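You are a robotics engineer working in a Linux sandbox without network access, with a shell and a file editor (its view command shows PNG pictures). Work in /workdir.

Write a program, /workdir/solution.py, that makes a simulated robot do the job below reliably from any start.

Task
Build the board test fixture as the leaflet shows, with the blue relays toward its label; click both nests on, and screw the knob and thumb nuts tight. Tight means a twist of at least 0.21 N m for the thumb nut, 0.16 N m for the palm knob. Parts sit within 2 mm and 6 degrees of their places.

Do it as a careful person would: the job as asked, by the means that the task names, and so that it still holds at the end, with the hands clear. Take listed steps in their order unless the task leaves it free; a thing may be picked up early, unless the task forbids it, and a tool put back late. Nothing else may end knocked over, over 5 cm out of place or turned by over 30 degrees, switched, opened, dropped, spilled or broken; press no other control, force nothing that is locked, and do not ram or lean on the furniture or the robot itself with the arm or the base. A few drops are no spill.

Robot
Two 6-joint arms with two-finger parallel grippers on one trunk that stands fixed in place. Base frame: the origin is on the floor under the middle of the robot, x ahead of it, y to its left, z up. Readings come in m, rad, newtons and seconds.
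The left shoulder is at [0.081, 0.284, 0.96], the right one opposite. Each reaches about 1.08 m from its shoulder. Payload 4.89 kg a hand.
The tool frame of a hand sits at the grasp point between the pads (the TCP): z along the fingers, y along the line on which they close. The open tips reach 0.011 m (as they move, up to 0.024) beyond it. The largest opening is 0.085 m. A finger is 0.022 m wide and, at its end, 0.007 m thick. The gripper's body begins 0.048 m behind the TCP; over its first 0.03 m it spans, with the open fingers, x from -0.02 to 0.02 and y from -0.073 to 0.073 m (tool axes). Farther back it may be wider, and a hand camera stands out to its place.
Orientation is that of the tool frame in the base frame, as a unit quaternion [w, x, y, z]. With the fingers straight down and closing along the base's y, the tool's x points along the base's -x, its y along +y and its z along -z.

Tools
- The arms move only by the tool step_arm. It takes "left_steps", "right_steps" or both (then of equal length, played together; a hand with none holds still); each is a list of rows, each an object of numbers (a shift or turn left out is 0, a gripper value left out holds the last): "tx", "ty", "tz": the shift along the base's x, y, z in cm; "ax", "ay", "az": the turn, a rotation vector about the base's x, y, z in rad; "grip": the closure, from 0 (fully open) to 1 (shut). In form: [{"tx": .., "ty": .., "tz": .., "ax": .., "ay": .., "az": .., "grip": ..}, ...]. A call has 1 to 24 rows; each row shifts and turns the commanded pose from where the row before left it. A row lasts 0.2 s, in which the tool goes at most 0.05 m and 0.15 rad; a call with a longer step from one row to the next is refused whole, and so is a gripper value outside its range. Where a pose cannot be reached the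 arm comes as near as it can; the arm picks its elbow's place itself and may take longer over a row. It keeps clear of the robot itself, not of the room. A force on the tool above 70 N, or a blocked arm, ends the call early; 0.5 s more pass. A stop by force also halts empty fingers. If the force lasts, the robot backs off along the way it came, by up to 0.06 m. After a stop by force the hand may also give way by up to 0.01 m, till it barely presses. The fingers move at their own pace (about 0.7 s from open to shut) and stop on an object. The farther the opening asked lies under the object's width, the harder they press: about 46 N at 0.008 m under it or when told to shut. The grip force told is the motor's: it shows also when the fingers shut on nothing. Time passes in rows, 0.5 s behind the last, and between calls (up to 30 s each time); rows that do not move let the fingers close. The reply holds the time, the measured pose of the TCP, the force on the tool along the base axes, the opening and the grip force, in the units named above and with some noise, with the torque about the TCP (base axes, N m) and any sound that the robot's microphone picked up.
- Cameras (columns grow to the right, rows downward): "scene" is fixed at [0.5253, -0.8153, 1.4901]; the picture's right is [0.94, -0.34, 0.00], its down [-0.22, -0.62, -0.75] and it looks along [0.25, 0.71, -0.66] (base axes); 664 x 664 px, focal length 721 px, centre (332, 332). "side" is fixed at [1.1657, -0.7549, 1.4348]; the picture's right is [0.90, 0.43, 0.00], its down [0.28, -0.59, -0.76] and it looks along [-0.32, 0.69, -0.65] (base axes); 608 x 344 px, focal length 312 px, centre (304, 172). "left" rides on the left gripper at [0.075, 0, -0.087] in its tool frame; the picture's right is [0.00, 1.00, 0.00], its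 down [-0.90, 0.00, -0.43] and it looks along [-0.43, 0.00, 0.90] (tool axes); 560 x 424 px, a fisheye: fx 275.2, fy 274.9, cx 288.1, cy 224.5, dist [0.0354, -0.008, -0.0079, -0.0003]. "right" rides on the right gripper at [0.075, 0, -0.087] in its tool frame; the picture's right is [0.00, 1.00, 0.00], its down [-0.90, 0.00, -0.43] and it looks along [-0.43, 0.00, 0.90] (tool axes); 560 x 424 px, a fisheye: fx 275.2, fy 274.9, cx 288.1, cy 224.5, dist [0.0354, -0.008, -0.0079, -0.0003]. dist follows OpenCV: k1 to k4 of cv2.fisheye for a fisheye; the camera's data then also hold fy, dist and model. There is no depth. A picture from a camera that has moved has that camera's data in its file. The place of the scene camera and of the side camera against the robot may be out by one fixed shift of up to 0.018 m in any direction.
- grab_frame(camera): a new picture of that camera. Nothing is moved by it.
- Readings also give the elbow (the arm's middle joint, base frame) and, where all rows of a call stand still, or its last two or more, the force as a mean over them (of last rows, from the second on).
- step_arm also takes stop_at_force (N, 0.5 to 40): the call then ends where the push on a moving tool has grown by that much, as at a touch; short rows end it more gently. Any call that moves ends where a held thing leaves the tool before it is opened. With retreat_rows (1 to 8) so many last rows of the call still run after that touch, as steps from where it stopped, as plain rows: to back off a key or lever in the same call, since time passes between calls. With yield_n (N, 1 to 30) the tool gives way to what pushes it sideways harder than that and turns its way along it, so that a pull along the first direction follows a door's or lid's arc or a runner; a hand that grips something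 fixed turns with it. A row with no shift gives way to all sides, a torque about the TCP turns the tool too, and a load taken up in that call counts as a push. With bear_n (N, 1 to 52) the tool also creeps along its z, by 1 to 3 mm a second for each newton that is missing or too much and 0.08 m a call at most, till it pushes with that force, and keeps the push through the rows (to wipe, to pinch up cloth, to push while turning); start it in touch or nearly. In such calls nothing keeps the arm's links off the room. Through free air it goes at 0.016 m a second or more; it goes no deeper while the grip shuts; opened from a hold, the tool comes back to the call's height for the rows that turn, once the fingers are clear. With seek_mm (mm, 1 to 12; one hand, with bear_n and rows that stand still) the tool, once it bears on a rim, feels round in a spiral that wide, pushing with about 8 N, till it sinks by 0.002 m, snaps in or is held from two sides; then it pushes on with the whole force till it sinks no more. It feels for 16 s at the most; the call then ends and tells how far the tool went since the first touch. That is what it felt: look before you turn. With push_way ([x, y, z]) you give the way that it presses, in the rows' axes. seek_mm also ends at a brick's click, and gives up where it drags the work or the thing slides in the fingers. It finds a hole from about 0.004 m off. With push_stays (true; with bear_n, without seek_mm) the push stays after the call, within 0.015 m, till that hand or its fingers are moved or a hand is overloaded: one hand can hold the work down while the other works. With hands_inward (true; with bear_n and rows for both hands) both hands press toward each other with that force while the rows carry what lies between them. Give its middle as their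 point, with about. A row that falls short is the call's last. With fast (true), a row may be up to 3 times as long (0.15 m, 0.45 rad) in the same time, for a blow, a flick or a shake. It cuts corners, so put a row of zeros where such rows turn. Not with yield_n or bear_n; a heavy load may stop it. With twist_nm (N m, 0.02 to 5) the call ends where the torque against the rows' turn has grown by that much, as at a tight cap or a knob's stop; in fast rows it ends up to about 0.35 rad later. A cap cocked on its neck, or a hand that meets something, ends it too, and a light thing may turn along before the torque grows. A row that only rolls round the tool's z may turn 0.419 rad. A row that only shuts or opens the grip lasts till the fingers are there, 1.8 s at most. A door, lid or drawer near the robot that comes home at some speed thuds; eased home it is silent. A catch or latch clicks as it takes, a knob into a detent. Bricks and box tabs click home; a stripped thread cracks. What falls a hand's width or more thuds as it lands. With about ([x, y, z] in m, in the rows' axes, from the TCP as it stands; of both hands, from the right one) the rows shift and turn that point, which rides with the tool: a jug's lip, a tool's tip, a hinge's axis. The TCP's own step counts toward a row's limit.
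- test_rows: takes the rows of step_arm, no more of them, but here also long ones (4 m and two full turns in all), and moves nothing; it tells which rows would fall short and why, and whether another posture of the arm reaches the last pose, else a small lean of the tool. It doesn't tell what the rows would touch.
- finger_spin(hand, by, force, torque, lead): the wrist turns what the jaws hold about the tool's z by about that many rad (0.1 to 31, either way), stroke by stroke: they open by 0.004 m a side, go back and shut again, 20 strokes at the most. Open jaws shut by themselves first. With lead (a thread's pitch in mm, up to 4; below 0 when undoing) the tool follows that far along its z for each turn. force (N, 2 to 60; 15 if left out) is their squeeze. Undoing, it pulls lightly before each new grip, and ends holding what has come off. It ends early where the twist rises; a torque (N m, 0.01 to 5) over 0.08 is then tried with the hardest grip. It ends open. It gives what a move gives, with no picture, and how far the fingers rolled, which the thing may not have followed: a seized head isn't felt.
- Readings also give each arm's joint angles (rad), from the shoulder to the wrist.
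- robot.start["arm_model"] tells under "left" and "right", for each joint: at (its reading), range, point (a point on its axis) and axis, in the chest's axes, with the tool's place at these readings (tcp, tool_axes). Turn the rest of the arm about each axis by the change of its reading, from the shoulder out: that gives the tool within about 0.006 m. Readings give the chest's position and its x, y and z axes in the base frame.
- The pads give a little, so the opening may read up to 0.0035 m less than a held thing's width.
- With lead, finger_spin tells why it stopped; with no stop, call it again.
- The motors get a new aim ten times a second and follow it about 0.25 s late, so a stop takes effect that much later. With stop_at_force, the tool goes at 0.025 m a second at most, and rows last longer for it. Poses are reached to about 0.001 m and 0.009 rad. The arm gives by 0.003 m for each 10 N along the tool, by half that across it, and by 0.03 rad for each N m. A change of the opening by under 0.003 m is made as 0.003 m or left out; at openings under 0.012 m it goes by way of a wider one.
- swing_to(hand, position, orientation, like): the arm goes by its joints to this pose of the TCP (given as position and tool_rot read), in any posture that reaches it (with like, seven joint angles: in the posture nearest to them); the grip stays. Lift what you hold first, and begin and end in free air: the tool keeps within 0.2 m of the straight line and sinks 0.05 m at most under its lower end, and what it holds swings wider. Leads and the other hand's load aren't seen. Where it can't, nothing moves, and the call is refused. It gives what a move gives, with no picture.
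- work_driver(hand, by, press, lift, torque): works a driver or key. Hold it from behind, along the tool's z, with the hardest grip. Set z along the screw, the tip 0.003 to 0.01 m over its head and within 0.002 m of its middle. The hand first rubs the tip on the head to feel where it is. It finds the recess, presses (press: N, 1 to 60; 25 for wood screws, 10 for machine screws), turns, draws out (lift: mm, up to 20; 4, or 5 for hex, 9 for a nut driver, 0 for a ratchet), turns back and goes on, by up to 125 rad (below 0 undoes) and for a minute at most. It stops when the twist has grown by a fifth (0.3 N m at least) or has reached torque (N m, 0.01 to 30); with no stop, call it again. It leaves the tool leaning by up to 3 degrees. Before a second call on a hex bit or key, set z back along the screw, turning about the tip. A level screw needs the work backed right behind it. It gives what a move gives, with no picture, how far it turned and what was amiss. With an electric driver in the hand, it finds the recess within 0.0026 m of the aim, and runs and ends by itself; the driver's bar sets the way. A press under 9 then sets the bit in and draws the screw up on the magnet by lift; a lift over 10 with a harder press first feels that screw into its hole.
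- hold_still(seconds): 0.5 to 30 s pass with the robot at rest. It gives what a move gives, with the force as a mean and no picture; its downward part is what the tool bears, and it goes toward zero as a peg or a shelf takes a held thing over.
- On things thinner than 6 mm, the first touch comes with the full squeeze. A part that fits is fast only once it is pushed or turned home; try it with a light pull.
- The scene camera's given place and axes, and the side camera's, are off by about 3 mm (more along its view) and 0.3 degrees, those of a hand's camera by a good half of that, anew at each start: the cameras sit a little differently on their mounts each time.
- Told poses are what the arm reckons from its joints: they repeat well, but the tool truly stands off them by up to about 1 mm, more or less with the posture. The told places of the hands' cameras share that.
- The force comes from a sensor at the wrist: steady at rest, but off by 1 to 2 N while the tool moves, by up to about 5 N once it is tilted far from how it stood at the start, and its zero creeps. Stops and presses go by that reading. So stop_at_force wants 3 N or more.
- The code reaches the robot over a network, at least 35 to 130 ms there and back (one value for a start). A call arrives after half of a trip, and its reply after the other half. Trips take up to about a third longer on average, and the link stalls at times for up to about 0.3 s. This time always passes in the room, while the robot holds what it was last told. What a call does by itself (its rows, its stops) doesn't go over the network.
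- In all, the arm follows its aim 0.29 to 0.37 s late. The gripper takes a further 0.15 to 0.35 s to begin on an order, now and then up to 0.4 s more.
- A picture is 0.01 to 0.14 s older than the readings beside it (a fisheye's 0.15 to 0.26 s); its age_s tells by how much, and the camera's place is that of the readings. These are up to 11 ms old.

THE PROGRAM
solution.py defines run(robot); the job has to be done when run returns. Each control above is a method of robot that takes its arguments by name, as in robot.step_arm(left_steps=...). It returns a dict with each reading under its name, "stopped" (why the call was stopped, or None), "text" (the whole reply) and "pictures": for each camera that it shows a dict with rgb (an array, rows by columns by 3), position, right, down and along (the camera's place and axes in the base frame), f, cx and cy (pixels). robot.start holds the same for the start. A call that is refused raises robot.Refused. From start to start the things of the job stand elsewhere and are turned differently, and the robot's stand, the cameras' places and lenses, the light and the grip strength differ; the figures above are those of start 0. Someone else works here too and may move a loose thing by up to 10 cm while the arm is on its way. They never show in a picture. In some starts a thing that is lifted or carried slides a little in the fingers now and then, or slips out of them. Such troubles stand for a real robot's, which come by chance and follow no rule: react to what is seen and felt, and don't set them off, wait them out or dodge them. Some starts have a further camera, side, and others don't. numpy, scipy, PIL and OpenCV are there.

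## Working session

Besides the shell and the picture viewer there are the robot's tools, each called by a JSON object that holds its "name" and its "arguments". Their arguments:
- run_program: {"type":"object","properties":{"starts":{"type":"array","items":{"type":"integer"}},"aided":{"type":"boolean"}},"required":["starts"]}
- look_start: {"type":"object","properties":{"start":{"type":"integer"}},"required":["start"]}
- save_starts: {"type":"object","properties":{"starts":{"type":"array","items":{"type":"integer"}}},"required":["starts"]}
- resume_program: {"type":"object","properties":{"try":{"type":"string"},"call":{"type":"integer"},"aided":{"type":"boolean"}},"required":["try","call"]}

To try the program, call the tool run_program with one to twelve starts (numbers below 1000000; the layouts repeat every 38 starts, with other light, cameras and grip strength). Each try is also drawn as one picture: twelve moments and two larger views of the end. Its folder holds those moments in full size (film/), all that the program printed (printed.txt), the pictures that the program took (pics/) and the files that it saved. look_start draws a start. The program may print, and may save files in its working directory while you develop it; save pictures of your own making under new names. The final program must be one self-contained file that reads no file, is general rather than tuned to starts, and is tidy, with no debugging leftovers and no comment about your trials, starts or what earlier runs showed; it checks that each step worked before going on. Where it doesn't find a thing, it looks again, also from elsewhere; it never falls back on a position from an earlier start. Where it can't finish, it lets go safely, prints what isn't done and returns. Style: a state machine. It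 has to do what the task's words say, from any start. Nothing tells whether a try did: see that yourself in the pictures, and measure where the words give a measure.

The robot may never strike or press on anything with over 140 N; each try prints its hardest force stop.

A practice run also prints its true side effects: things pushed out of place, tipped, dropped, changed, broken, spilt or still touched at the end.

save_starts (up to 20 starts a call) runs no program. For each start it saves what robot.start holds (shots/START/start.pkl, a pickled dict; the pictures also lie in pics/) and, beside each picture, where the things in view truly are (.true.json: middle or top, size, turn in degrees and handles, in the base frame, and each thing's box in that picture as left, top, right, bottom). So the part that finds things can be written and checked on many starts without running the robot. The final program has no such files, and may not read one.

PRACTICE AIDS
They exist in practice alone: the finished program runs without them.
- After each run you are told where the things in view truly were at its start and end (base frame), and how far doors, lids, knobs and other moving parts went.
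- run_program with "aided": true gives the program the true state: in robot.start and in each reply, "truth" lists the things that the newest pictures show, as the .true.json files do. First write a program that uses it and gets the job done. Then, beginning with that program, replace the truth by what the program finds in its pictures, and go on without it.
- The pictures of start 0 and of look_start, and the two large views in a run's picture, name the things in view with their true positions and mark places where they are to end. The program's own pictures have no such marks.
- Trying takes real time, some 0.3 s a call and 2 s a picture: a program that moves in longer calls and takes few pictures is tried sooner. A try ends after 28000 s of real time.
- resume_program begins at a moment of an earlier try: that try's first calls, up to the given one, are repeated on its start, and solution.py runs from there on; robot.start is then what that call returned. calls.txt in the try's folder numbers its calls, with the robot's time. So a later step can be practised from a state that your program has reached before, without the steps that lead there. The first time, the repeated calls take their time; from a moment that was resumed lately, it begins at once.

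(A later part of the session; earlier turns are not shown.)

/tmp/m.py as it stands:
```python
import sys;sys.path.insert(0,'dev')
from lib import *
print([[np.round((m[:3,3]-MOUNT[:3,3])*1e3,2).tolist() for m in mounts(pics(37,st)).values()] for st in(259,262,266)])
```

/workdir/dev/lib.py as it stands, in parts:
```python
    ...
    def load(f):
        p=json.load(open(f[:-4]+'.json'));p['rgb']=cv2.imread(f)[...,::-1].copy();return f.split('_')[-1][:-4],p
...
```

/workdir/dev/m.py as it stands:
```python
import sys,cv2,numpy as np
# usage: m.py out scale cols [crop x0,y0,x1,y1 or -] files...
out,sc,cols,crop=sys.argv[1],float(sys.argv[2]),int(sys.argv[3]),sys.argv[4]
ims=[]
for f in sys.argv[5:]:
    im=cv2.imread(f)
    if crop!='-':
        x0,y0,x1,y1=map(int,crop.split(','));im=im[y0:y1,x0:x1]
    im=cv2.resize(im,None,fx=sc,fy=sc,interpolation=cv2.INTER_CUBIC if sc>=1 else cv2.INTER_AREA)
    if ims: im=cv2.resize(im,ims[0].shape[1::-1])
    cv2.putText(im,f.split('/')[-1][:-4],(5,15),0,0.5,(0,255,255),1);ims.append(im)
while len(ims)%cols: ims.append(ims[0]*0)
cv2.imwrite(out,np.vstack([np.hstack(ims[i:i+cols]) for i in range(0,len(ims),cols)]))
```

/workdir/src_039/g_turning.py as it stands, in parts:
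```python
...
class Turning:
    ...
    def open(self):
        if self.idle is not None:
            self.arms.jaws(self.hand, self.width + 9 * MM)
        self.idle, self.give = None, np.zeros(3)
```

```bash
cd /workdir && cat src/e_arms.py src/f_space.py src/g_plan.py
```

```text
# ---------------------------------------------------------------- arms

DOWN = frame(np.diag([-1.0, 1.0, -1.0]))
SIDE = {"left": 1, "right": -1}
OTHER = {"left": "right", "right": "left"}
ARM_AXIS = {hand: np.array([0.06, 0.42 * SIDE[hand], 0.96]) for hand in HANDS}
ARM_LENGTH, ARM_OFFSET, WRIST_LINK, TOOL_LINK = 0.816, 0.134, 0.1, 0.242
ROLL_LIMIT = 2.9


class Setback(Exception):
    """A step did not work as planned."""


class Posture:
    """How an arm stands for one tool pose or a stack of them."""

    def __init__(self, hand, tools):
        pointing, back = tools[..., :3, 2], -tools[..., :3, 0]
        self.wrist = tools[..., :3, 3] - TOOL_LINK * pointing
        out = self.wrist - ARM_AXIS[hand]
        radius = np.maximum(np.hypot(out[..., 0], out[..., 1]), 0.14)
        self.azimuth = np.arctan2(out[..., 1], out[..., 0]) + SIDE[hand] * np.arcsin(ARM_OFFSET / radius)
        leftward = np.stack([-np.sin(self.azimuth), np.cos(self.azimuth), 0 * radius], -1)
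        ahead = unit(np.cross(pointing, leftward))
        self.bend = self.wrist - WRIST_LINK * ahead
        self.forearm = self.bend + SIDE[hand] * ARM_OFFSET * leftward
        span = np.linalg.norm(self.forearm - ARM_AXIS[hand], axis=-1)
        self.slack = np.minimum(ARM_LENGTH - span, np.minimum(span - 0.14, radius - 0.27))
        self.roll = np.arctan2(-(np.cross(ahead, back) * pointing).sum(-1), (ahead * back).sum(-1))


def tool_pose(at, heading=0.0, lean=(0, 0, 0)):
    return shift(at) @ turn(lean) @ turn(Z * heading) @ DOWN


def tool_coordinates(hand, tool):
    """Position, heading as wound up in the wrist, and lean of a tool pose."""
    upright = aligned(tool, Z, -Z)
    posture = Posture(hand, tool)
    wound = posture.azimuth + posture.roll
    heading = np.arctan2(-upright[1, 0], -upright[0, 0])
    heading = wound + (heading - wound + np.pi) % (2 * np.pi) - np.pi
    return np.r_[tool[:3, 3], heading, gap(upright, tool)[3:]]


def between(hand, start, goal, stride=0.045):
    """Poses from one to another in steps that fit a row and keep the wrist in its range."""
    a, b = tool_coordinates(hand, start), tool_coordinates(hand, goal)
    turning = np.hypot(b[3] - a[3], np.linalg.norm(b[4:] - a[4:])) + 0.4 * np.linalg.norm(b[4:] - a[4:])
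    count = int(max(np.linalg.norm(b[:3] - a[:3]) / stride, turning / 0.148)) + 1
    return [tool_pose(c[:3], c[3], c[4:]) for c in np.linspace(a, b, count + 1)[1:]]


def within_reach(hand, tool):
    """Draws a pose in toward the shoulder until the arm reaches it."""
    for _ in range(4):
        lacking = 0.006 - Posture(hand, tool).slack
        inward = (ARM_AXIS[hand] - tool[:3, 3]) * (1, 1, 0)
        if lacking > 0:
            tool = shift(unit(inward) * lacking * np.sign(np.linalg.norm(inward) - 0.55)) @ tool
    return tool


class Arms:
    """The robot's controls in terms of tool poses."""

    def __init__(self, robot):
        self.robot, self.reading, self.clicks = robot, robot.start, 0
        self.aim = {hand: self.tool(hand) for hand in HANDS}
        self.told_mounts, self.mount_errors, self.casts = ({hand: [] for hand in HANDS} for _ in range(3))

    def tool(self, hand):
        rot = Rotation.from_quat(np.roll(self.reading[hand + "_tool_rot"], -1)).as_matrix()
        return frame(rot, self.reading[hand + "_position"])

    def width(self, hand):
        return self.reading[hand + "_gripper_width"]

    def wrench(self, hand):
        return np.r_[self.reading[hand + "_wrist_force"], self.reading[hand + "_wrist_torque"]]

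    def expect_at(self, hand, tool, tolerance=6 * MM):
        off = gap(tool, self.tool(hand))
        if np.linalg.norm(off[:3]) > tolerance or np.linalg.norm(off[3:]) > 3 * DEG:
            raise Setback(f"the {hand} hand was held up")

    def call(self, control, **arguments):
        """Runs a control and tells why it stopped early, if it did."""
        self.reading = getattr(self.robot, control)(**arguments)
        self.clicks += "snap" in str(self.reading.get("heard"))
        for hand in HANDS:
            off = gap(self.aim[hand], self.tool(hand))
            strayed = np.linalg.norm(off[:3]) > 1.5 * MM or np.linalg.norm(off[3:]) > 1.5 * DEG
            self.aim[hand] = nudged(self.aim[hand], off if strayed else 0.5 * off)
        return self.reading["stopped"]

    def path(self, hand, goals, stride=0.045):
        corners = [self.aim[hand], *goals]
        return [pose for a, b in zip(corners, corners[1:]) for pose in between(hand, a, b, stride)]

    def play(self, paths, **options):
        """Moves the hands through lists of poses, a row for each."""
        pace = 3 if options.get("fast") else 1
        for first in range(0, max(map(len, paths.values())), 24):
            count = min(24, max(map(len, paths.values())) - first)
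            steps = {hand + "_steps": [self._row(hand, path[min(first + k, len(path) - 1)], pace) for k in range(count)]
                     for hand, path in paths.items()}
            stopped = self.call("step_arm", **steps, **options)
            if stopped:
                return stopped
        return None

    def _row(self, hand, pose, pace):
        step = gap(self.aim[hand], pose)
        step /= max(1, np.linalg.norm(step[:3]) / pace / 0.0499, np.linalg.norm(step[3:]) / pace / 0.1499)
        self.aim[hand] = nudged(self.aim[hand], step)
        return dict(zip(("tx", "ty", "tz", "ax", "ay", "az"), map(float, step * (100, 100, 100, 1, 1, 1))))

    def move(self, hand, *goals, stride=0.045, **options):
        path = self.path(hand, goals, stride)
        return self.play({hand: path + path[-1:] * 2}, **options)

    def bear(self, hand, force, **options):
        """Pushes straight down on the spot."""
        rows = {hand + "_steps": [{"tz": 0.0}] * 4}
        return self.call("step_arm", **rows, bear_n=force, push_way=[0, 0, -1], **options)

    def jaws(self, hand, width):
        return self.call("step_arm", **{hand + "_steps": [{"grip": float(np.clip(1 - width / OPEN, 0, 1))}]})

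    def look(self, hand, load=()):
        """Takes a picture; the first ones also calibrate the camera by the finger pads and the bench."""
        picture = self.robot.grab_frame(camera=hand)["pictures"][hand]
        axes = np.column_stack([picture[name] for name in ("right", "down", "along")])
        told = frame(Rotation.from_matrix(axes).as_matrix(), picture["position"])
        self.told_mounts[hand].append(gap(MOUNT, inverse(self.tool(hand)) @ told))
        tool = told @ inverse(nudged(MOUNT, np.median(self.told_mounts[hand], axis=0)))
        if self.width(hand) > OPEN - MM and len(self.casts[hand]) < 15:
            raw = View(hand, picture, tool, MOUNT, self.width(hand))
            pads = fit(*raw.riders[0], [raw], leeway((3, 3, 3), (0.01, 0.01, 0.01)), 6 * MM)
            self.mount_errors[hand].append((inverse(tool) @ pads)[:3, 3])
            self.casts[hand].append(raw.cast)
        return self.develop(hand, picture, tool, self.width(hand), load)

    def develop(self, hand, picture, tool, width, load=()):
        mount = shift(-np.median(self.mount_errors[hand], axis=0)) @ MOUNT
        return View(hand, picture, tool, mount, width, np.median(self.casts[hand], axis=0), load)


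# ---------------------------------------------------------------- keeping clear

MAP_CORNER, MAP_SIZE = np.array([0.0, -1.2]), np.array([1440, 2040])
PARKED = {"left": tool_pose((0.36, 0.29, 1.12)), "right": tool_pose((0.33, -0.6, 1.12), -0.9)}
TRUNK_FRONT, TRUNK_HALF_WIDTH = 0.105, 0.48
ROOM_WALLS = np.array([[1, 0, 0, BENCH_HALVES[0]], [0, -1, 0, BENCH_HALVES[1]]])


class Space:
    """A map of heights over the bench, in cells of a millimetre, and the walls round it."""

    def __init__(self, world, *without):
        self.height, self.grown = np.full(MAP_SIZE, BENCH, np.float32), {}
        self.walls, self.berth = [], world.berth
        bodies = world.bodies(*without)
        if world.top is not None:
            self.walls = ROOM_WALLS @ inverse(world.top)
            bodies += [(LEAFLET, world.leaflet @ shift((side * 6 * MM, -8 * MM, 0))) for side in (1, -1)]
        for shape, pose in bodies:
            for solid in shape.solids:
                self._add(solid, pose)

    def _add(self, solid, pose):
        cells = self._cells(apply(pose, solid.corners))
        spots = grid(*(np.arange(low, high + 1) for low, high in zip(cells.min(0), cells.max(0))))
        above = np.c_[MAP_CORNER + spots * MM, np.full(len(spots), 2)]
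        top = 2 - solid.entry(apply(inverse(pose), above), -pose[2, :3])
        self.height[tuple(spots.T)] = np.maximum(self.height[tuple(spots.T)], top)

    @staticmethod
    def _cells(points):
        return np.clip(np.rint((points[..., :2] - MAP_CORNER) / MM).astype(int), 0, MAP_SIZE - 1)

    def under(self, points, margin):
        """The greatest height within so many mm of each point."""
        coarse = max(1, margin // 5)
        if margin not in self.grown:
            pooled = cv2.dilate(self.height, np.ones((coarse, coarse)), anchor=(0, 0))[::coarse, ::coarse]
            disc = cv2.getStructuringElement(cv2.MORPH_ELLIPSE, (2 * (margin // coarse) + 1,) * 2)
            self.grown[margin] = cv2.dilate(pooled, disc)
        cells = self._cells(points) // coarse
        return self.grown[margin][cells[..., 0], cells[..., 1]]

    def lift(self, points, margin):
        """How far some points must rise to lie over everything within the margin."""
        return (self.under(points, margin) - points[..., 2]).max(-1)

    def strain(self, hand, tools):
        """How awkward tool poses are for an arm; infinite where it cannot or must not take them."""
        arm = Posture(hand, tools)
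        housings = np.stack([arm.wrist, arm.bend, (arm.bend + arm.forearm) / 2, arm.forearm], -2)
        bulk = np.concatenate([housings, apply(tools, np.array([[0, 0, -0.15], [0.04, 0, -0.135]]))], -2)
        from_trunk = np.maximum(bulk[..., 0] - TRUNK_FRONT, np.abs(bulk[..., 1]) - TRUNK_HALF_WIDTH)
        room = np.min([from_trunk, *(bulk @ wall[:3] + wall[3] for wall in self.walls)], (0, -1)) - self.berth
        links = np.concatenate([bulk, 0.75 * housings + 0.25 * ARM_AXIS[hand]], -2)
        idle = np.min([np.linalg.norm((links - place)[..., :2], axis=-1).min(-1) - radius for place, radius in
                       ((PARKED[OTHER[hand]][:3, 3], 0.18), (ARM_AXIS[OTHER[hand]], 0.33))], 0)
        lean = np.arccos(np.clip(-tools[..., 2, 2], -1, 1))
        allowed = ((arm.slack > 5 * MM) & (np.abs(arm.roll) < ROLL_LIMIT) & (room > 0.012) & (idle > 0)
                   & (lean < 56 * DEG) & (self.lift(bulk, 60) < -0.06))
        cost = ((lean / 0.5) ** 2 + 0.5 * lean + 0.04 * arm.roll ** 2 + np.maximum(-tools[..., 2, 0], 0)
                + ramp(arm.slack, 0.03, 0) + ramp(room, 0.06, 0) + ramp(np.abs(arm.roll), 2.6, ROLL_LIMIT))
        return np.where(allowed, cost, np.inf)

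    def viewpoint(self, hands, target, offset, earlier):
        """A hand and a tool pose that see a target at an offset in the tool's axes, and unlike earlier views."""
        options, outline = [], np.vstack([cloud(hand_shape(width), 0.02) for width in (0, OPEN)])
        for hand in hands:
            outward = np.arctan2(*(target - ARM_AXIS[hand])[1::-1])
            tools = np.array([tool_pose(target, outward + heading, turn(Z * (outward + way))[:3, 1] * -lean)
                              for lean, way, heading in grid((0, 12, 24, 36, 48), (0, 50, -50), (0, 40, -40)) * DEG])
            tools = tools @ shift(-np.asarray(offset))
            lift = np.maximum(self.lift(apply(tools, outline), 25) + 0.018, 0)
            tools[:, 2, 3] += lift
            to_eye = unit((tools @ MOUNT)[:, :3, 3] - target)
            sight = target + to_eye[:, None] * np.arange(0.035, 0.15, 0.005)[:, None]
            cost = 0.4 * self.strain(hand, tools) + 12 * lift + (self.lift(sight, 5) > 0)
            for view in earlier:
                cost += 3 * ramp(np.linalg.norm(to_eye - unit(view.eye - target), axis=1), 0.3, 0.1)
            options += zip(cost + np.linalg.norm(target - ARM_AXIS[hand]), [hand] * len(tools), tools)
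        cost, hand, tool = min(options, key=lambda option: option[0])
        return (hand, tool) if np.isfinite(cost) else None

    def route(self, hand, start, goal, outline):
        """Poses from over one pose to over another that keep an outline, in the tool's axes, well clear."""
        tools = np.array([start, *between(hand, start, goal, 0.04)])
        points = apply(tools, outline)
        lift = np.maximum(self.lift(points, 25) + 0.018, BENCH + 0.06 - points[..., 2].min(1))
        needed = np.pad(tools[:, 2, 3] + np.maximum(lift, 0), 1, "edge")
        beside = np.minimum(np.maximum(needed[2:], needed[:-2]), (tools[:, 2, 3] + lift).max())
        needed = np.maximum(needed[1:-1], beside)
        tools[:, 2, 3] = np.minimum(np.maximum.accumulate(needed), np.maximum.accumulate(needed[::-1])[::-1])
        return [within_reach(hand, tool) for tool in tools]


# ---------------------------------------------------------------- planning a grasp

# From roomy to tight: the gap between each open pad and the part, the margin round the hand in mm, and the cost.
ROOM = ((6 * MM, 4, 0), (4 * MM, 2, 0.4), (2.5 * MM, 1, 1.2), (1.5 * MM, 0, 3))
TILTS = np.array([0, 5, -5, 10, -10, 16, -16, 22, -22, 30, -30, 38, -38, 45, -45, 52, -52]) * DEG
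STROKE_STEP = 0.14


@dataclass(eq=False)
class Goal:
    """Where a part is to go: onto a seat (in the base's axes), or onto the bench to be gripped anew."""
    pose: np.ndarray
    seat: np.ndarray = None
    cost: float = 0


@dataclass(eq=False)
class Plan:
    """How to move a part; hold is its pose in the tool's axes and pick the tool's pose when it shuts."""
    hand: str
    grip: Grip
    hold: np.ndarray
    pick: np.ndarray
    cost: float
    opening: float = OPEN
    goal: Goal = None
    release: float = OPEN
    taken: bool = False


def holding(grip, pose, tilt, sign=1):
    """The tool's pose on a grip of a part, coming from above and tilted about the line of closing."""
    closing = sign * pose[:3, :3] @ grip.axis
    down = unit(closing * closing[2] - Z)
    square = frame(np.column_stack([np.cross(closing, down), closing, down]), apply(pose, grip.middle))
    return square @ turn(Y * tilt) @ shift(Z * (9 * MM - tip_length(grip.width)))


@lru_cache(32)
def jaw_sweep(width, opening):
    """The points of the hand, shut on a width and open, with a little added under all but the pads."""
    points = np.vstack([cloud(hand_shape(width)), cloud(hand_shape(opening))])
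    return points + 3 * MM * Z * (points[:, 2:] < -0.015)


def lift_needed(space, grip, tool, opening, margin):
    """How far a tool must rise to clear what is round it."""
    return max(0, space.lift(apply(tool, jaw_sweep(grip.width, opening)), margin) + 1.5 * MM)


def too_deep(grip, hold):
    """How far the finger tips reach past the depth that a grip allows."""
    tips = np.array([(8, 0, 0), (-8, 0, 0), (11, 0, -3.4), (-11, 0, -3.4)]) * MM + Z * tip_length(grip.width)
    depths = (apply(inverse(hold), tips) - grip.middle)[:, 2] * np.sign(hold[2, 2])
    return max(0, depths.max() - grip.depth)


def gripped_higher(plan, tool, lift):
    """The plan with the pads slid up on the part, as they stand at a tool pose."""
    up = tool[2, :3] * (1, 0, 1)
    step = up * lift / (up @ up)
    return replace(plan, hold=shift(-step) @ plan.hold, pick=plan.pick @ shift(step))


def total_cost(plan):
    """A plan's cost and, until the part is taken, that of the share of its grip's faces that the pads miss."""
    x, _, z = (apply(plan.hold, plan.grip.face) - Z * tip_length(plan.grip.width)).T / MM
    cover = 1 if plan.taken else np.mean((z < -0.9) & (np.abs(x) < 10) & (np.abs(x) + 0.88 * z < 6.5))
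    return plan.cost + 3 * (1 - cover) if cover > 0.33 else np.inf


def possible_picks(part, hand):
    kind, pose = part.kind, part.pose
    if kind.symmetry == ROUND:
        pose = pose @ turn(Z * np.arctan2(pose[2, 1], pose[2, 0]))
    signs = (1, -1) if kind.symmetry == 1 else (1,)
    cants = (0,) if kind.symmetry == ROUND else np.arange(-12, 13, 4) * DEG
    for end, spin, grip, sign in itertools.product(kind.ends(pose), kind.spins(), kind.grips, signs):
        if abs((end @ spin)[2, :3] @ grip.axis) < (0.45 if kind.symmetry == ROUND else 0.88):
            for tilt, cant in itertools.product(TILTS, cants):
                tool, tips = holding(grip, end @ spin, tilt, sign), Z * (tip_length(grip.width) - grip.depth)
                yield Plan(hand, grip, inverse(tool) @ end @ spin, tool @ shift(tips) @ turn(X * cant) @ shift(-tips),
                           45 * abs(cant) + 40 * abs(grip.middle[0]) + 0.5 * (grip is not kind.grips[0]))


def cleared_pick(space, shape, plan):
    """The best opening and depth with which to take a part, provided that the rest of it is not in the way."""
    options, least = [], too_deep(plan.grip, plan.hold) * (abs((plan.pick @ plan.hold)[2, 2]) > 0.9)
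    for spare, margin, cost in ROOM:
        opening = plan.grip.width + 2 * spare
        lift = max(least, lift_needed(space, plan.grip, plan.pick, opening, margin))
        options.append(replace(gripped_higher(plan, plan.pick, lift), opening=opening, cost=plan.cost + cost))
    plan = min(options, key=total_cost)
    fingers = apply(inverse(plan.hold), cloud(hand_shape(plan.grip.width + 2 * MM)))
    fingers = fingers[np.linalg.norm(fingers - shape.middle, axis=1) < shape.radius]
    return replace(plan, cost=np.inf) if any(solid.contains(fingers).any() for solid in shape.solids) else plan


def place_lifts(space, plan, goal):
    tool = goal.pose @ inverse(plan.hold)
    return [lift_needed(space, plan.grip, tool, plan.grip.width + 2 * spare, margin) for spare, margin, _ in ROOM]


def cleared_place(kind, plan, goal, lifts):
    """The best way to fit the hand in at a goal: by letting go early or, before the pick, by gripping higher."""
    options = []
    drop = (max(15 * plan.taken, 8 * kind.long) if goal.seat is None else kind.drop + 1.5 * plan.taken) * MM
    for (spare, _, cost), lift in zip(ROOM, lifts):
        placed = replace(plan, goal=goal, release=plan.grip.width + 2 * spare)
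        for early in {min(lift, drop), 0}:
            if not plan.taken or lift == early:
                higher = gripped_higher(placed, goal.pose @ inverse(plan.hold), lift - early)
                options.append(replace(higher, cost=plan.cost + cost + 400 * early))
    return min(options, key=total_cost, default=replace(plan, cost=np.inf))


def cheapest(space, kind, plans, goals):
    """The best pairing of one hand's picks with goals, or None; clearances are worked out only as needed."""
    def strain(tools, height):
        return np.maximum(space.strain(plans[0].hand, tools), space.strain(plans[0].hand, raised(tools, height)))

    if plans and not plans[0].taken:
        strains = strain(np.array([plan.pick for plan in plans]), 0.035)
        plans = [replace(plan, cost=plan.cost + cost) for plan, cost in zip(plans, strains) if cost < np.inf]
    if not plans or not goals:
        return None
    places = np.array([goal.pose for goal in goals]) @ inverse(np.array([plan.hold for plan in plans]))[:, None]
    placing = 1.5 * strain(places, (kind.lead_in + 6) * MM) + [goal.cost for goal in goals]
    bounds = placing + [[plan.cost] for plan in plans]
    chosen, least, picks, lifts = None, 999, {}, {}
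    for i, k in zip(*np.unravel_index(np.argsort(bounds, None), bounds.shape)):
        if bounds[i, k] > least - 0.1:
            break
        if i not in picks:
            plan = plans[i] if plans[i].taken else cleared_pick(space, kind.shape, plans[i])
            picks[i] = plan, total_cost(plan), (plan.hold.round(4) + 0).tobytes()
        plan, cost, hold = picks[i]
        if cost + placing[i, k] < least - 0.1:
            if (hold, k) not in lifts:
                lifts[hold, k] = place_lifts(space, plan, goals[k])
            plan = cleared_place(kind, replace(plan, cost=plan.cost + placing[i, k]), goals[k], lifts[hold, k])
            if total_cost(plan) >= least:
                continue
            if plan.taken or lift_needed(space, plan.grip, plan.pick, plan.opening, 0) < 0.7 * MM:
                chosen, least = plan, total_cost(plan)
    return chosen


def seat_goals(world, kind):
    return [Goal(world.base.pose @ seat, seat) for seat in world.turned_seats(kind)]


def tipped(shape, tip):
    """The pose of a shape that stood with its middle over the origin, and is tipped over an edge of its foot."""
    corners = apply(turn(tip), shape.corners)
    foot = corners[:, 2] < corners[:, 2].min() + 0.5 * MM
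    return shift((shape.corners[foot] * (1, 1, 0) - corners[foot]).mean(0)) @ turn(tip)


def bench_goals(world, space, kind, near, righting=1):
    """Poses on free places within both hands' reach, by preference upright or with the top toward the robot."""
    shape, goals = kind.shape, []
    spots = apply(world.top, grid(np.arange(-0.5, 0.5, 0.01), np.arange(shape.radius - 0.27, 0.03, 0.01), [0]))
    remoteness = np.max([np.linalg.norm(spots - ARM_AXIS[hand], axis=1) for hand in HANDS], 0)
    bother = (15 * np.maximum(remoteness - 0.78, 0) + np.linalg.norm(spots - near, axis=1)
              + sum(5 * (np.linalg.norm((spots - spot)[:, :2], axis=1) < shape.radius + 0.02) for spot in world.unsafe))
    axes, overturned = ((X, -X), (147 * X, -147 * X)) if kind.long else ((X, -X, Y, -Y), (180 * X,))
    tips = [0 * X, *overturned, *(angle * axis for angle in (50, 78, 86) for axis in axes)]
    for heading in (turn(Z * yaw * DEG) for yaw in range(0, 360, 30)):
        footprint = spots[:, None] + apply(heading, cloud(shape, 0.02))
        crowding = sum(weight * (space.under(footprint, margin).max(1) > BENCH + MM)
                       for margin, weight in ((10, 30), (25, 4), (45, 3), (70, 1)))
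        spot, trouble = spots[np.argmin(crowding + bother)], np.min(crowding + bother)
        for tip in tips:
            pose = shift(spot) @ heading @ tipped(shape, tip * DEG)
            height = apply(pose, cloud(shape))[:, 2].mean() - BENCH
            facing = max(pose[:2, 2] @ unit(spot[:2]), -0.5)
            goals.append(Goal(pose, cost=trouble + righting * (tip @ tip / 300 + 300 * height + 5 * facing)))
    return goals


def plan_move(world, part, shunned, righting=None):
    """The best plan to take a part to a seat or, with a weight for righting it, to a free place.

    Picks like the shunned ones come last.
    """
    space = Space(world, part)
    goals = bench_goals(world, space, part.kind, part.middle, righting) if righting else seat_goals(world, part.kind)
    options = []
    for hand in HANDS:
        plans = list(possible_picks(part, hand))
        for plan, pick in itertools.product(plans, shunned):
            plan.cost += 2 * (np.abs((plan.pick - pick) * (1, 1, 1, 15)).max() < 0.3)
        options.append(cheapest(space, part.kind, plans, goals))
    return min(filter(None, options), key=total_cost, default=None)


def ways_out(world, part):
    """Level shifts that a part is free to make, each with the room that it would then have, the roomiest first."""
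    points, others, ways = apply(part.pose, cloud(part.kind.shape)), world.bodies(part), []
    sunk = np.minimum(distance_to(others, points), 0) - 1.5 * MM
    space = Space(world, part)
    for heading in np.arange(0, 360, 20) * DEG:
        steps = np.arange(1, 11)[:, None] * 4 * MM * turn(Z * heading)[:3, 0]
        free = list(itertools.takewhile(lambda step: (distance_to(others, points + step) > sunk).all(), steps))
        if len(free) > 1 and world.on_bench(part.middle + 2 * free[-1]):
            walls = np.array([space.under(part.middle + free[-1], margin) for margin in (10, 20, 30, 40, 55)])
            ways.append((0.1 * len(free) - np.sqrt(ramp(walls - points[:, 2].min(), 0, 0.06)).sum(), free[-1]))
    return ranked(ways)


def plan_push(world, part, shunned):
    """A hand, poses of its shut fingers before and after they push a part into the open, and the part's shift."""
    without, including, options = Space(world, part), Space(world), []
    outline = cloud(hand_shape(0), 3 * MM)
    outline = np.vstack([outline[outline[:, 2] > 0.016], cloud(hand_shape(0), 12 * MM)])
    leans = [0 * X, *(turn(Z * way)[:3, 0] * lean for lean, way in grid((15, 32, 50), range(0, 360, 45)) * DEG)]
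    for (merit, way), share in itertools.product(ways_out(world, part)[:9], (0.5, 1)):
        behind = share * ((part.middle - apply(part.pose, part.kind.shape.corners)) @ unit(way)).max() + 7 * MM
        line = part.middle - behind * unit(way) + np.linspace(-6 * MM * unit(way), way, 8)
        turns = [tool_pose((0, 0, 0), np.arctan2(way[1], way[0]) + heading * DEG, lean) @ shift(-Z * tip_length(0))
                 for heading in range(0, 360, 45) for lean in leans]
        tools = np.array([shift(point) @ turns for point in line])
        swept = apply(tools, outline)
        touch = including.lift(swept, 1)
        lift = np.maximum(without.lift(swept, 2).max(0), touch[0]) + 2 * MM
        tools[..., 2, 3] += lift
        bite = touch.max(0) - lift
        costs = (3 * ramp(bite, 8 * MM, 2 * MM) + 0.5 * np.abs(tools[0, :, :3, 0] @ unit(way))
                 + sum(np.abs((tools[0] - tried) * (1, 1, 1, 50)).max((1, 2)) < 0.5 for tried in shunned))
        for hand in HANDS:
            cost = np.where(bite > 2 * MM, costs + 0.3 * without.strain(hand, tools[[0, -1]]).max(0), np.inf)
            options.append((merit - cost.min(), hand, *tools[[0, -1], cost.argmin()], way))
    return best(option for option in options if np.isfinite(option[0]))[1:]


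def plan_stroke(world, kind, seat):
    """A hand and the longest run of its tool poses that turn a seated knob or nut clockwise, leaning if it must."""
    grip, seated, space, options = kind.grips[0], world.base.pose @ seat, Space(world), []
    clockwise = np.array([turn(-Z * angle) for angle in np.arange(0, 13, STROKE_STEP)])
    for hand, tilt in itertools.product(HANDS, TILTS[:11]):
        tool = holding(grip, seated, tilt)
        tool = raised(tool, too_deep(grip, inverse(tool) @ seated))
        tools = seated @ clockwise @ inverse(seated) @ tool
        free = (np.isfinite(space.strain(hand, tools) + space.strain(hand, raised(tools, 0.03)))
                & (space.lift(apply(tools, cloud(hand_shape(grip.width + 9 * MM))), 2) < -MM))
        run = max(np.split(np.arange(len(free)), np.flatnonzero(~free)), key=len)[1:]
        if len(run) > 4:
            options.append((len(run) / (1 + 6 * abs(tilt)) - space.strain(hand, tools[run]).mean(), hand, tools[run]))
    if not options:
        raise Setback(f"no way to turn the {kind.name}")
    return best(options)[1:]
```

```bash
cd /workdir && K=runs/039_start282/keep; python3 dev/m.py v/a.png 0.8 3 - $K/397_*.png $K/402_*.png $K/411_*.png $K/417_*.png $K/426_*.png $K/432_*.png $K/437_*.png $K/448_*.png $K/454_*.png; cat $K/402_*.json
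```

```text
[ WARN:0@0.019] global loadsave.cpp:275 findDecoder imread_('runs/039_start282/keep/402_*.png'): can't open/read file: check file path/integrity
Traceback (most recent call last):
  File "/workdir/dev/m.py", line 9, in <module>
    im=cv2.resize(im,None,fx=sc,fy=sc,interpolation=cv2.INTER_CUBIC if sc>=1 else cv2.INTER_AREA)
cv2.error: OpenCV(4.12.0) /io/opencv/modules/imgproc/src/resize.cpp:4208: error: (-215:Assertion failed) !ssize.empty() in function 'resize'

cat: 'runs/039_start282/keep/402_*.json': No such file or directory
```

View /workdir/v/a.png

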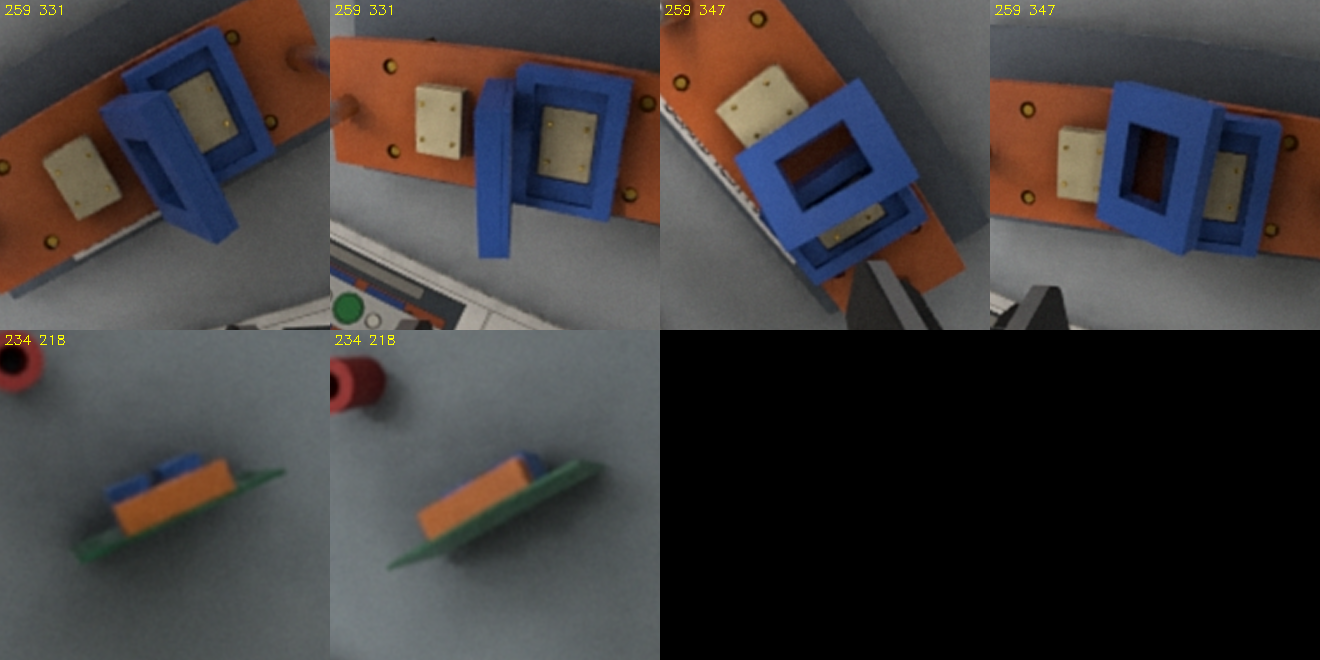

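```bash
cd /workdir && ls runs/039_start282/keep/*.png | sed 's/.*\///' | tr '\n' ' ' | cut -c900-2600; grep -c grab runs/039_start282/calls.txt
```

```text
_left.png 263_left.png 267_left.png 274_left.png 277_left.png 282_left.png 288_right.png 290_right.png 294_right.png 300_right.png 303_right.png 309_right.png 314_left.png 316_left.png 320_left.png 327_left.png 330_left.png 337_left.png 342_left.png 344_left.png 348_left.png 354_left.png 358_left.png 365_left.png 369_left.png 371_left.png 375_left.png 382_left.png 385_left.png 390_left.png 395_left.png 397_left.png 401_left.png 408_left.png 411_left.png 416_left.png 421_right.png 424_right.png 428_right.png 437_right.png 440_right.png 444_left.png 449_right.png 459_left.png 461_left.png 465_left.png 475_right.png 477_right.png 481_right.png 486_right.png 498_left.png 500_left.png 504_left.png 510_left.png 513_left.png 519_left.png 523_left.png 525_left.png 529_left.png 535_left.png 539_left.png 544_left.png 547_left.png 549_left.png 554_left.png 560_left.png 563_left.png 568_left.png 572_right.png 574_right.png 576_right.png 578_right.png 583_right.png 589_right.png 592_right.png 600_right.png 651_right.png 655_right.png 657_right.png 661_right.png 667_right.png 670_right.png 680_left.png 708_left.png 712_right.png 714_right.png 718_right.png 724_right.png 727_right.png 739_left.png 763_left.png 767_left.png 819_right.png 874_left.png 909_right.png 
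158
```

```bash
cd /workdir && K=runs/039_start282/keep; python3 dev/m.py v/a.png 0.8 3 - $K/437_*.png $K/440_*.png $K/444_*.png $K/449_*.png $K/459_*.png $K/461_*.png $K/465_*.png $K/475_*.png $K/481_*.png; cat $K/449_*.json; grep grab runs/039_start282/calls.txt | awk '{print $1,$2}' > /tmp/a; ls $K/*.png | sed 's/.*\///' | tail -n +5 | paste /tmp/a - | sed -n 95,122p | tr '\n' ';'
```

```text
{"position": [0.5478, -0.1329, 0.893], "right": [-0.8871, -0.0361, -0.4601], "down": [-0.2008, 0.9279, 0.3142], "along": [0.4156, 0.3711, -0.8305], "f": 275.2, "cx": 288.1, "cy": 224.5, "fy": 274.9, "dist": [0.0354, -0.008, -0.0079, -0.0003], "model": "fisheye", "age_s": 0.202}353 658.5	397_left.png;357 664.1	401_left.png;363 674.8	408_left.png;366 678.1	411_left.png;371 688.1	416_left.png;376 700.8	421_right.png;378 702.6	424_right.png;382 713.7	428_right.png;391 732.8	437_right.png;393 740.2	440_right.png;397 750.5	444_left.png;402 770.8	449_right.png;411 794.8	459_left.png;413 796.6	461_left.png;417 807.9	465_left.png;426 828.0	475_right.png;428 830.7	477_right.png;432 841.9	481_right.png;437 849.8	486_right.png;448 877.3	498_left.png;450 879.9	500_left.png;454 889.3	504_left.png;460 900.2	510_left.png;463 903.7	513_left.png;468 911.8	519_left.png;472 918.2	523_left.png;474 920.2	525_left.png;478 927.2	529_left.png;
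```

View /workdir/v/a.png

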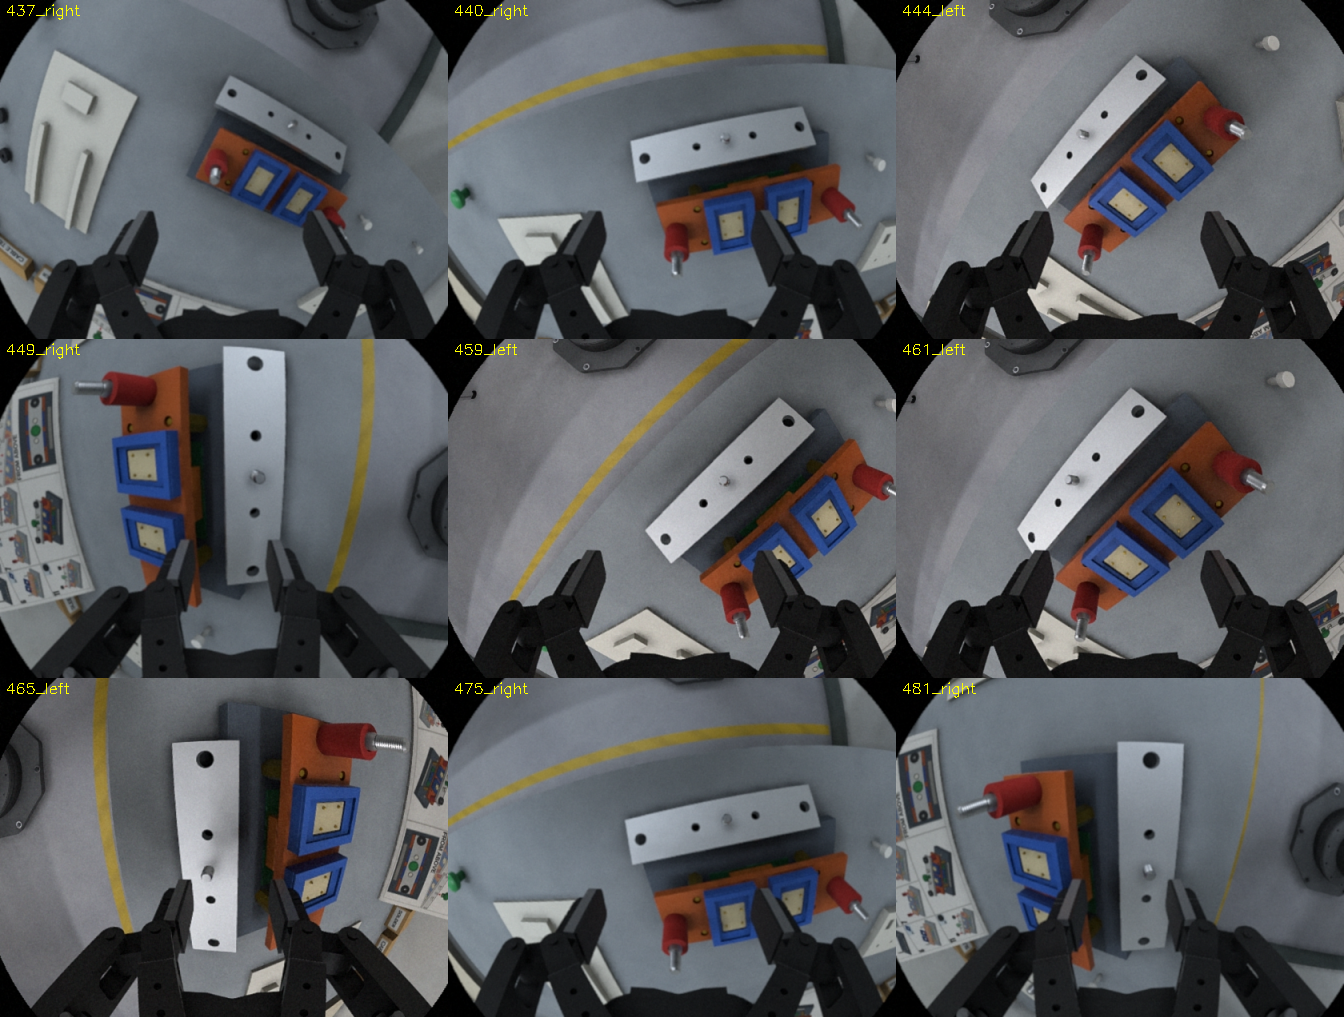

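```bash
cd /workdir && cat > solution.py <<'E'
def run(robot):
    print(robot.start['text'][:900])
    robot.grab_frame(camera='right');robot.grab_frame(camera='scene')
    w=robot.start['right_gripper_width']
    r=robot.step_arm(right_steps=[{'grip':1-(w+.008)/.0852}]);print({k:v for k,v in r.items() if k.startswith('right_') and 'joint' not in k},r['stopped'])
    robot.grab_frame(camera='right')
    r=robot.step_arm(right_steps=[{'tz':4}]*2+[{'tz':0}]*2);print({k:v for k,v in r.items() if k.startswith('right_') and 'joint' not in k},r['stopped'])
    robot.grab_frame(camera='right')
E
```

```text
(no output)
```

{"name": "resume_program", "arguments": {"try": "039_start282", "call": 404, "aided": true}}

```text
start 282: the program ran to its end; ended at 780 s after 6 calls; force stops 0; side effects: none; picture: runs/040_start282/film.png
truly, at the start (base frame, m): fixture base middle [0.659, -0.088, 0.791], turned 93.0 degrees; relay board middle [0.564, -0.235, 0.748], turned -93.0 degrees; brass pillar middle [0.881, 0.107, 0.76], turned 110.0 degrees; brass pillar middle [0.593, 0.056, 0.76], turned -120.0 degrees; brass pillar middle [0.816, 0.221, 0.771], turned -147.0 degrees; brass pillar middle [0.58, 0.28, 0.76], turned 156.0 degrees; probe plate middle [0.873, -0.364, 0.764], turned -93.0 degrees; press plate middle [0.783, -0.358, 0.769], turned -93.0 degrees; probe block middle [0.787, 0.086, 0.749], turned -112.0 degrees; spring sleeve middle [0.746, -0.064, 0.755], turned -123.0 degrees; presser pin middle [0.629, 0.276, 0.756], turned -13.0 degrees; probe block middle [0.769, 0.0, 0.749], turned -141.0 degrees; spring sleeve middle [0.895, 0.045, 0.755], turned 2.0 degrees; presser pin middle [0.647, 0.083, 0.756], turned 81.0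 degrees; board nest middle [0.684, 0.17, 0.745], turned 113.0 degrees; thumb nut middle [0.786, -0.523, 0.747], turned 57.0 degrees
truly, at the end (base frame, m): fixture base middle [0.659, -0.088, 0.791], turned 93.0 degrees; relay board middle [0.659, -0.089, 0.768], turned 93.0 degrees; brass pillar middle [0.643, -0.141, 0.77], turned 77.0 degrees; brass pillar middle [0.637, -0.037, 0.77], turned -110.0 degrees; brass pillar middle [0.675, -0.035, 0.77], turned 137.0 degrees; brass pillar middle [0.681, -0.139, 0.77], turned -171.0 degrees; probe plate middle [0.659, -0.088, 0.787], turned 93.0 degrees; press plate middle [0.594, -0.107, 0.758], turned 93.0 degrees; probe block middle [0.658, -0.062, 0.79], turned -87.0 degrees; spring sleeve middle [0.655, -0.015, 0.806], turned -120.0 degrees; presser pin middle [0.629, 0.276, 0.756], turned -13.0 degrees; probe block middle [0.661, -0.114, 0.79], turned 93.0 degrees; spring sleeve middle [0.663, -0.162, 0.806], turned 0.0 degrees; presser pin middle [0.647, 0.083, 0.756], turned 81.0 degrees; board nest middle [0.661, -0.114, 0.797], turned 93.0 degrees; thumb nut middle [0.786, -0.523, 0.747], turned 57.0 degrees
time: 776.0
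left_position: [0.3591, 0.2891, 1.1192]
left_tool_rot: [0.002, 0.0, 1.0, -0.001]
left_wrist_force: [-0.1, -0.8, -0.7]
left_mean force: [-0.27, -0.81, -0.84]
left_wrist_torque: [0.1, 0.0, 0.02]
left_gripper_width: 0.0853
left_grasp_force: 0.0
left_joint angles: [-0.012, -0.475, 0.0, 1.986, 1.515, 1.569, -0.012]
left_elbow: [-0.1338, 0.4111, 1.3381]
right_position: [0.5886, -0.0645, 0.7809]
right_tool_rot: [-0.146, 0.694, -0.679, 0.191]
right_wrist_force: [0.5, -1.4, 15.5]
right_mean force: [-0.49, -0.37, 9.95]
right_wrist_torque: [-0.09, 0.17, 0.14]
right_gripper_width: 0.0274
right_grasp_force: 5.8
right_joint angles: [0.482, 0.653, 0.0, 1.981, 3.044, 1.84, -1.168]
right_elbow: [0.285, -0.2939, 1.298]
right joints allow a turn about the tool's z of: [4.189, -1.745]
chest position: [-0.0005, -0.0001, 0.9602]
chest axes: [[1.0, 0.0, 0.0003], [0.0, 1.0, 0.0], [-0.0003, 0.0, 1.0]
{'right_position': [0.5863, -0.0646, 0.7809], 'right_tool_rot': [-0.148, 0.693, -0.679, 0.192], 'right_wrist_force': [0.7, 0.1, 1.0], 'right_mean force': [-0.24, 0.19, 1.74], 'right_wrist_torque': [0.0, 0.21, 0.03], 'right_gripper_width': 0.0356, 'right_grasp_force': 0.1, 'right_elbow': [0.285, -0.2939, 1.298]} None
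{'right_position': [0.5874, -0.0648, 0.8546], 'right_tool_rot': [-0.144, 0.694, -0.678, 0.193], 'right_wrist_force': [0.3, -0.3, -0.2], 'right_mean force': [-0.24, -0.01, 0.06], 'right_wrist_torque': [0.03, 0.08, 0.05], 'right_gripper_width': 0.0356, 'right_grasp_force': 0.0, 'right_elbow': [0.235, -0.32, 1.3338]} None
```

```bash
cd /workdir && python3 dev/build.py; sed -n 56,90p dev/lib.py; sed -n 108,150p src/d_world.py; cat src/b2_parts.py src/b1_hand.py; ls runs/040_start282/pics | tail; python3 -c "
import json,glob
for f in sorted(glob.glob('runs/040_start282/pics/*true*'))[-1:]:
    print([t for t in json.load(open(f))['things'] if t['name'] in('press plate','fixture base')])"
```

```text
    """Views from the picture files of a run without the harness."""
    from rec import folder
    d=folder(run,start);F={int(os.path.basename(f).split('_')[0]):f for f in glob.glob(d+'/pics/*.png')+glob.glob(d+'/keep/*.png') if '/000_' not in f}
    def load(f):
        p=json.load(open(f[:-4]+'.json'));p['rgb']=cv2.imread(f)[...,::-1].copy();return f.split('_')[-1][:-4],p
    C={};M={};V=[]
    for n in sorted(set(ns)&set(F)):
        h,p=load(F[n])
        if h not in C:
            R=[View(h,q,told(q)@inverse(MOUNT),MOUNT,.0851) for g,q in map(load,[F[k] for k in sorted(F)[:14]]) if g==h]
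            C[h]=np.median([v.cast for v in R],0)
            M[h]=shift(-np.median([(inverse(v.tool)@fit(*v.riders[0],[v],leeway((3,3,3),(.01,.01,.01)),6*MM))[:3,3] for v in R],0))@MOUNT
        v=View(h,p,told(p)@inverse(MOUNT),M[h],width,C[h]);v.n=n;V.append(v)
    return V
    if kind.grips:
        heights = np.arange(max(rests.min(), point[2] - 0.02), point[2] + 0.026, min(shape.radius / 8, 4 * MM))
    else:
        rests = np.full(len(rests), BENCH + shape.middle[2])
        heights = rests[:1]
    aside = np.linspace(-0.7, 0.7, 15) * shape.radius
    offsets = grid(heights - point[2], aside, aside)
    middles = point + offsets @ [sight / sight[2], X, Y]
    scores = np.mean([silhouette_scores(kind, attitudes, middles, view, others) for view in views], 0)
    floating = middles[:, 2] - rests[:, None]
    scores -= 9 * (floating < -3 * MM) + 0.02 * (floating > 3 * MM)
    merit = scores.max(1)
    best_by_tip = {tuple(attitudes[k][2].round(2)): k for k in np.argsort(merit)}
    find = (0, None)
    for k in sorted({*best_by_tip.values(), *np.argsort(-merit)[:3]}, key=lambda k: -merit[k]):
        unexplained = find[0] < 0.7 and kind.paints[0] in VIVID
        if merit[k] > max(0.03, (0.4 if unexplained or k == 0 else 0.75) * merit.max()):
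            pose = shift(middles[scores[k].argmax()]) @ attitudes[k] @ shift(-shape.middle)
            find = best([find, settle(kind, pose, views, others)])
    return jolted(kind, *find, views, others) if kind.long else find


def jolted(kind, score, pose, views, others):
    """Improves a poor find of a plate by fitting it anew from poses round it, for as long as that helps."""
    if not 0.12 < score < 0.72:
        return score, pose
    jolts = [*(shift(X * slide * MM) for slide in (-36, -24, -12, 12, 24, 36)),
             *(turn(axis * tilt * DEG) for axis in (X, Y / 2, Y) for tilt in (-30, 30)), shift(-15 * MM * Z),
             shift(15 * MM * Z), turned_over(8 * MM)]
    find = best([(score, pose), *(settle(kind, pose @ jolt, views, others) for jolt in jolts)])
    return jolted(kind, *find, views, others) if find[0] > score + 0.02 else find


def outlines(kind, top, views):
    """Level poses in which both long sides of a plate and its holes lie on edges of the pictures, the best first."""
    xs, ys = np.arange(-720, 721, 3) * MM, np.arange(-420, 361, 3) * MM
    stencil, trials = grid(*(np.arange(-32, 33) * 3 * MM,) * 2).reshape(65, 65, 2), []
    for level in (0, 0.012, 0.02, 0.04, 0.07):
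        spots = apply(top, grid(xs, ys, [level + 8 * MM])).reshape(len(xs), len(ys), 3)
        edge, paint = (paint_at(views, name, spots) for name in ("edge", kind.paints[0]))
        for yaw in np.arange(0, 180, 4) * DEG:
            own = stencil @ turn(Z * yaw)[:2, :2]
            outside = (np.abs(own) - kind.shape.corners.max(0)[:2]).max(-1)


# ---------------------------------------------------------------- the parts' shapes, in mm

POSTS = ((74, 0), (-74, 0))
PEGS = ((31, 0), (-31, 0))
WINDOWS = ((26, 0), (-26, 0))
CORNERS = ((52, 19), (52, -19), (-52, 19), (-52, -19))

BASE = Shape([box("slate", 190, 100, 3, 17), box("white", 110, 11, 17, 17.2, (0, -41)),
              *(lathe("metal", [(17, 10), (84, 10), (85, 8.4)], at) for at in POSTS),
              *(lathe("metal", [(85, 7.4), (103, 7.4)], at) for at in POSTS),
              *(lathe("brass", [(17, 8), (20, 8)], at) for at in PEGS),
              *(lathe("brass", [(20, 4), (26, 3)], at, 8) for at in PEGS)],
             [circle(6.5, 17, at) for at in CORNERS])
BOARD = Shape([box("green", 76, 44, 0, 1.6), box("orange", 40, 9, 1.6, 12, (0, 15.5)),
               *(box("blue", 15, 19.4, 1.6, 16.6, (x, -9)) for x in (10, -10))],
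              [circle(4.6, 1.6, at) for at in PEGS])
PILLAR = Shape([lathe("brass", [(7, 13.86), (33, 13.86)], sides=6),
                lathe("brass", [(0, 3.8), (2, 6), (7, 6)], sides=12),
                lathe("brass", [(33, 6), (38, 6), (40, 3.8)], sides=12)])
PROBE_PLATE = Shape([box("orange", 170, 58, 0, 8)],
                    [*(circle(10.6, 8, at) for at in POSTS), *(circle(6.7, 8, at) for at in CORNERS),
                     *(rectangle(14.4, 20.4, 8, at) for at in WINDOWS)])
BLOCK = Shape([box("beige", 20, 28, 10, 17), box("beige", 14, 20, 0, 10)])
NEST = Shape(hollow_box("blue", 40, 54, 0, 8, 20.7, 28.8) + hollow_box("blue", 40, 54, 8, 10.7, 25.7, 45.7))
SLEEVE = Shape([lathe("red", [(0, 20), (30, 20)])], [circle(10.6, 30)])
STUD = lathe("metal", [(8, 6), (19, 6)])
PRESS_PLATE = Shape([box("metal", 170, 40, 0, 8), STUD],
                    [*(circle(10.6, 8, at) for at in POSTS), *(circle(7.4, 8, at) for at in WINDOWS)])
PIN = Shape([lathe("white", [(22, 14), (31.1, 14), (32, 12.2)]), lathe("white", [(0, 4), (5, 7), (22, 7)], sides=12)])
KNOB = Shape([lathe("green", [(19, 30), (28.4, 30), (31.4, 22), (32.4, 10)], sides=12),
              lathe("green", [(0, 15), (19, 15)])])
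NUT = Shape([lathe("black", [(4.5, 28), (14.6, 28)], sides=12), lathe("black", [(0, 16), (4.5, 16)])],
            [circle(8.4, 14.6)])

RACK = Shape([box("cream", 200, 100, 0, 19)])
TRAY = Shape([box("cream", 150, 252, 0, 5.5, (0, -94)), box("cream", 48, 24, 5.5, 16, (0, -181.5)),
              *(box("cream", 10, 154, 5.5, 20, (x, -45)) for x in (42, -42))])
LEAFLET = Shape([Solid([rectangle(420, 180, 0, (0, 90)), rectangle(420, 6, 258, (0, 152))], "print")])


# ---------------------------------------------------------------- the gripper's shape

OPEN = 0.0852


def tip_length(width):
    """How far the finger tips reach beyond the TCP at an opening."""
    return np.sqrt(0.0575 ** 2 - (width / 2 - 0.0057) ** 2) - 0.0334


def gripper_link(side, joints, half_width):
    """A flat piece of a finger, drawn round joints given as the tool's y, z and a radius."""
    corners = [(side * (y + r * np.cos(a)), z + r * np.sin(a))
               for y, z, r in joints for a in np.arange(8) * np.pi / 4]
    outline = cv2.convexHull(np.array(corners, np.float32))[:, 0]
    return Solid([[(x, y, z) for y, z in outline] for x in (-half_width, half_width)], UNTRACKED)


def hand_shape(width):
    return hand_shape_mm(round(width / MM, 1))


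@lru_cache(64)
def hand_shape_mm(opening):
    half, tip = opening / 2, tip_length(opening * MM) / MM
    swing = np.arcsin((half - 5.7) / 57.5) - 0.57
    pivot, knuckle, heel = (13.2, -77.9, 6.5), (half + 7.5, tip - 44.5, 6.2), (half + 25.5, tip - 51, 5.2)
    crank = (30.6 + 31.8 * np.cos(swing), -84 - 31.8 * np.sin(swing), 6)
    solids = [Solid([rectangle(70, 84, -90), rectangle(40, 66, -57), rectangle(30, 46, -52)], UNTRACKED)]
    for side in (1, -1):
        pad = [rectangle(length, 6.6, tip - back, (0, side * (half + 3.4)))
               for back, length in ((37.4, 22), (3.4, 22), (0, 16))]
        solids += [Solid(pad, "black"),
                   gripper_link(side, [(half + 10, tip - 8.6, 3), (half + 11, tip - 44, 3)], 7.5),
                   gripper_link(side, [knuckle, heel], 13.5),
                   gripper_link(side, [knuckle, pivot], 19.5),
                   gripper_link(side, [heel, crank], 13.5)]
    return Shape(solids, spacing=1.5 * MM, creases=False)
453_right.json
453_right.png
454_scene.json
454_scene.png
456_right.json
456_right.png
458_right.json
458_right.png
```

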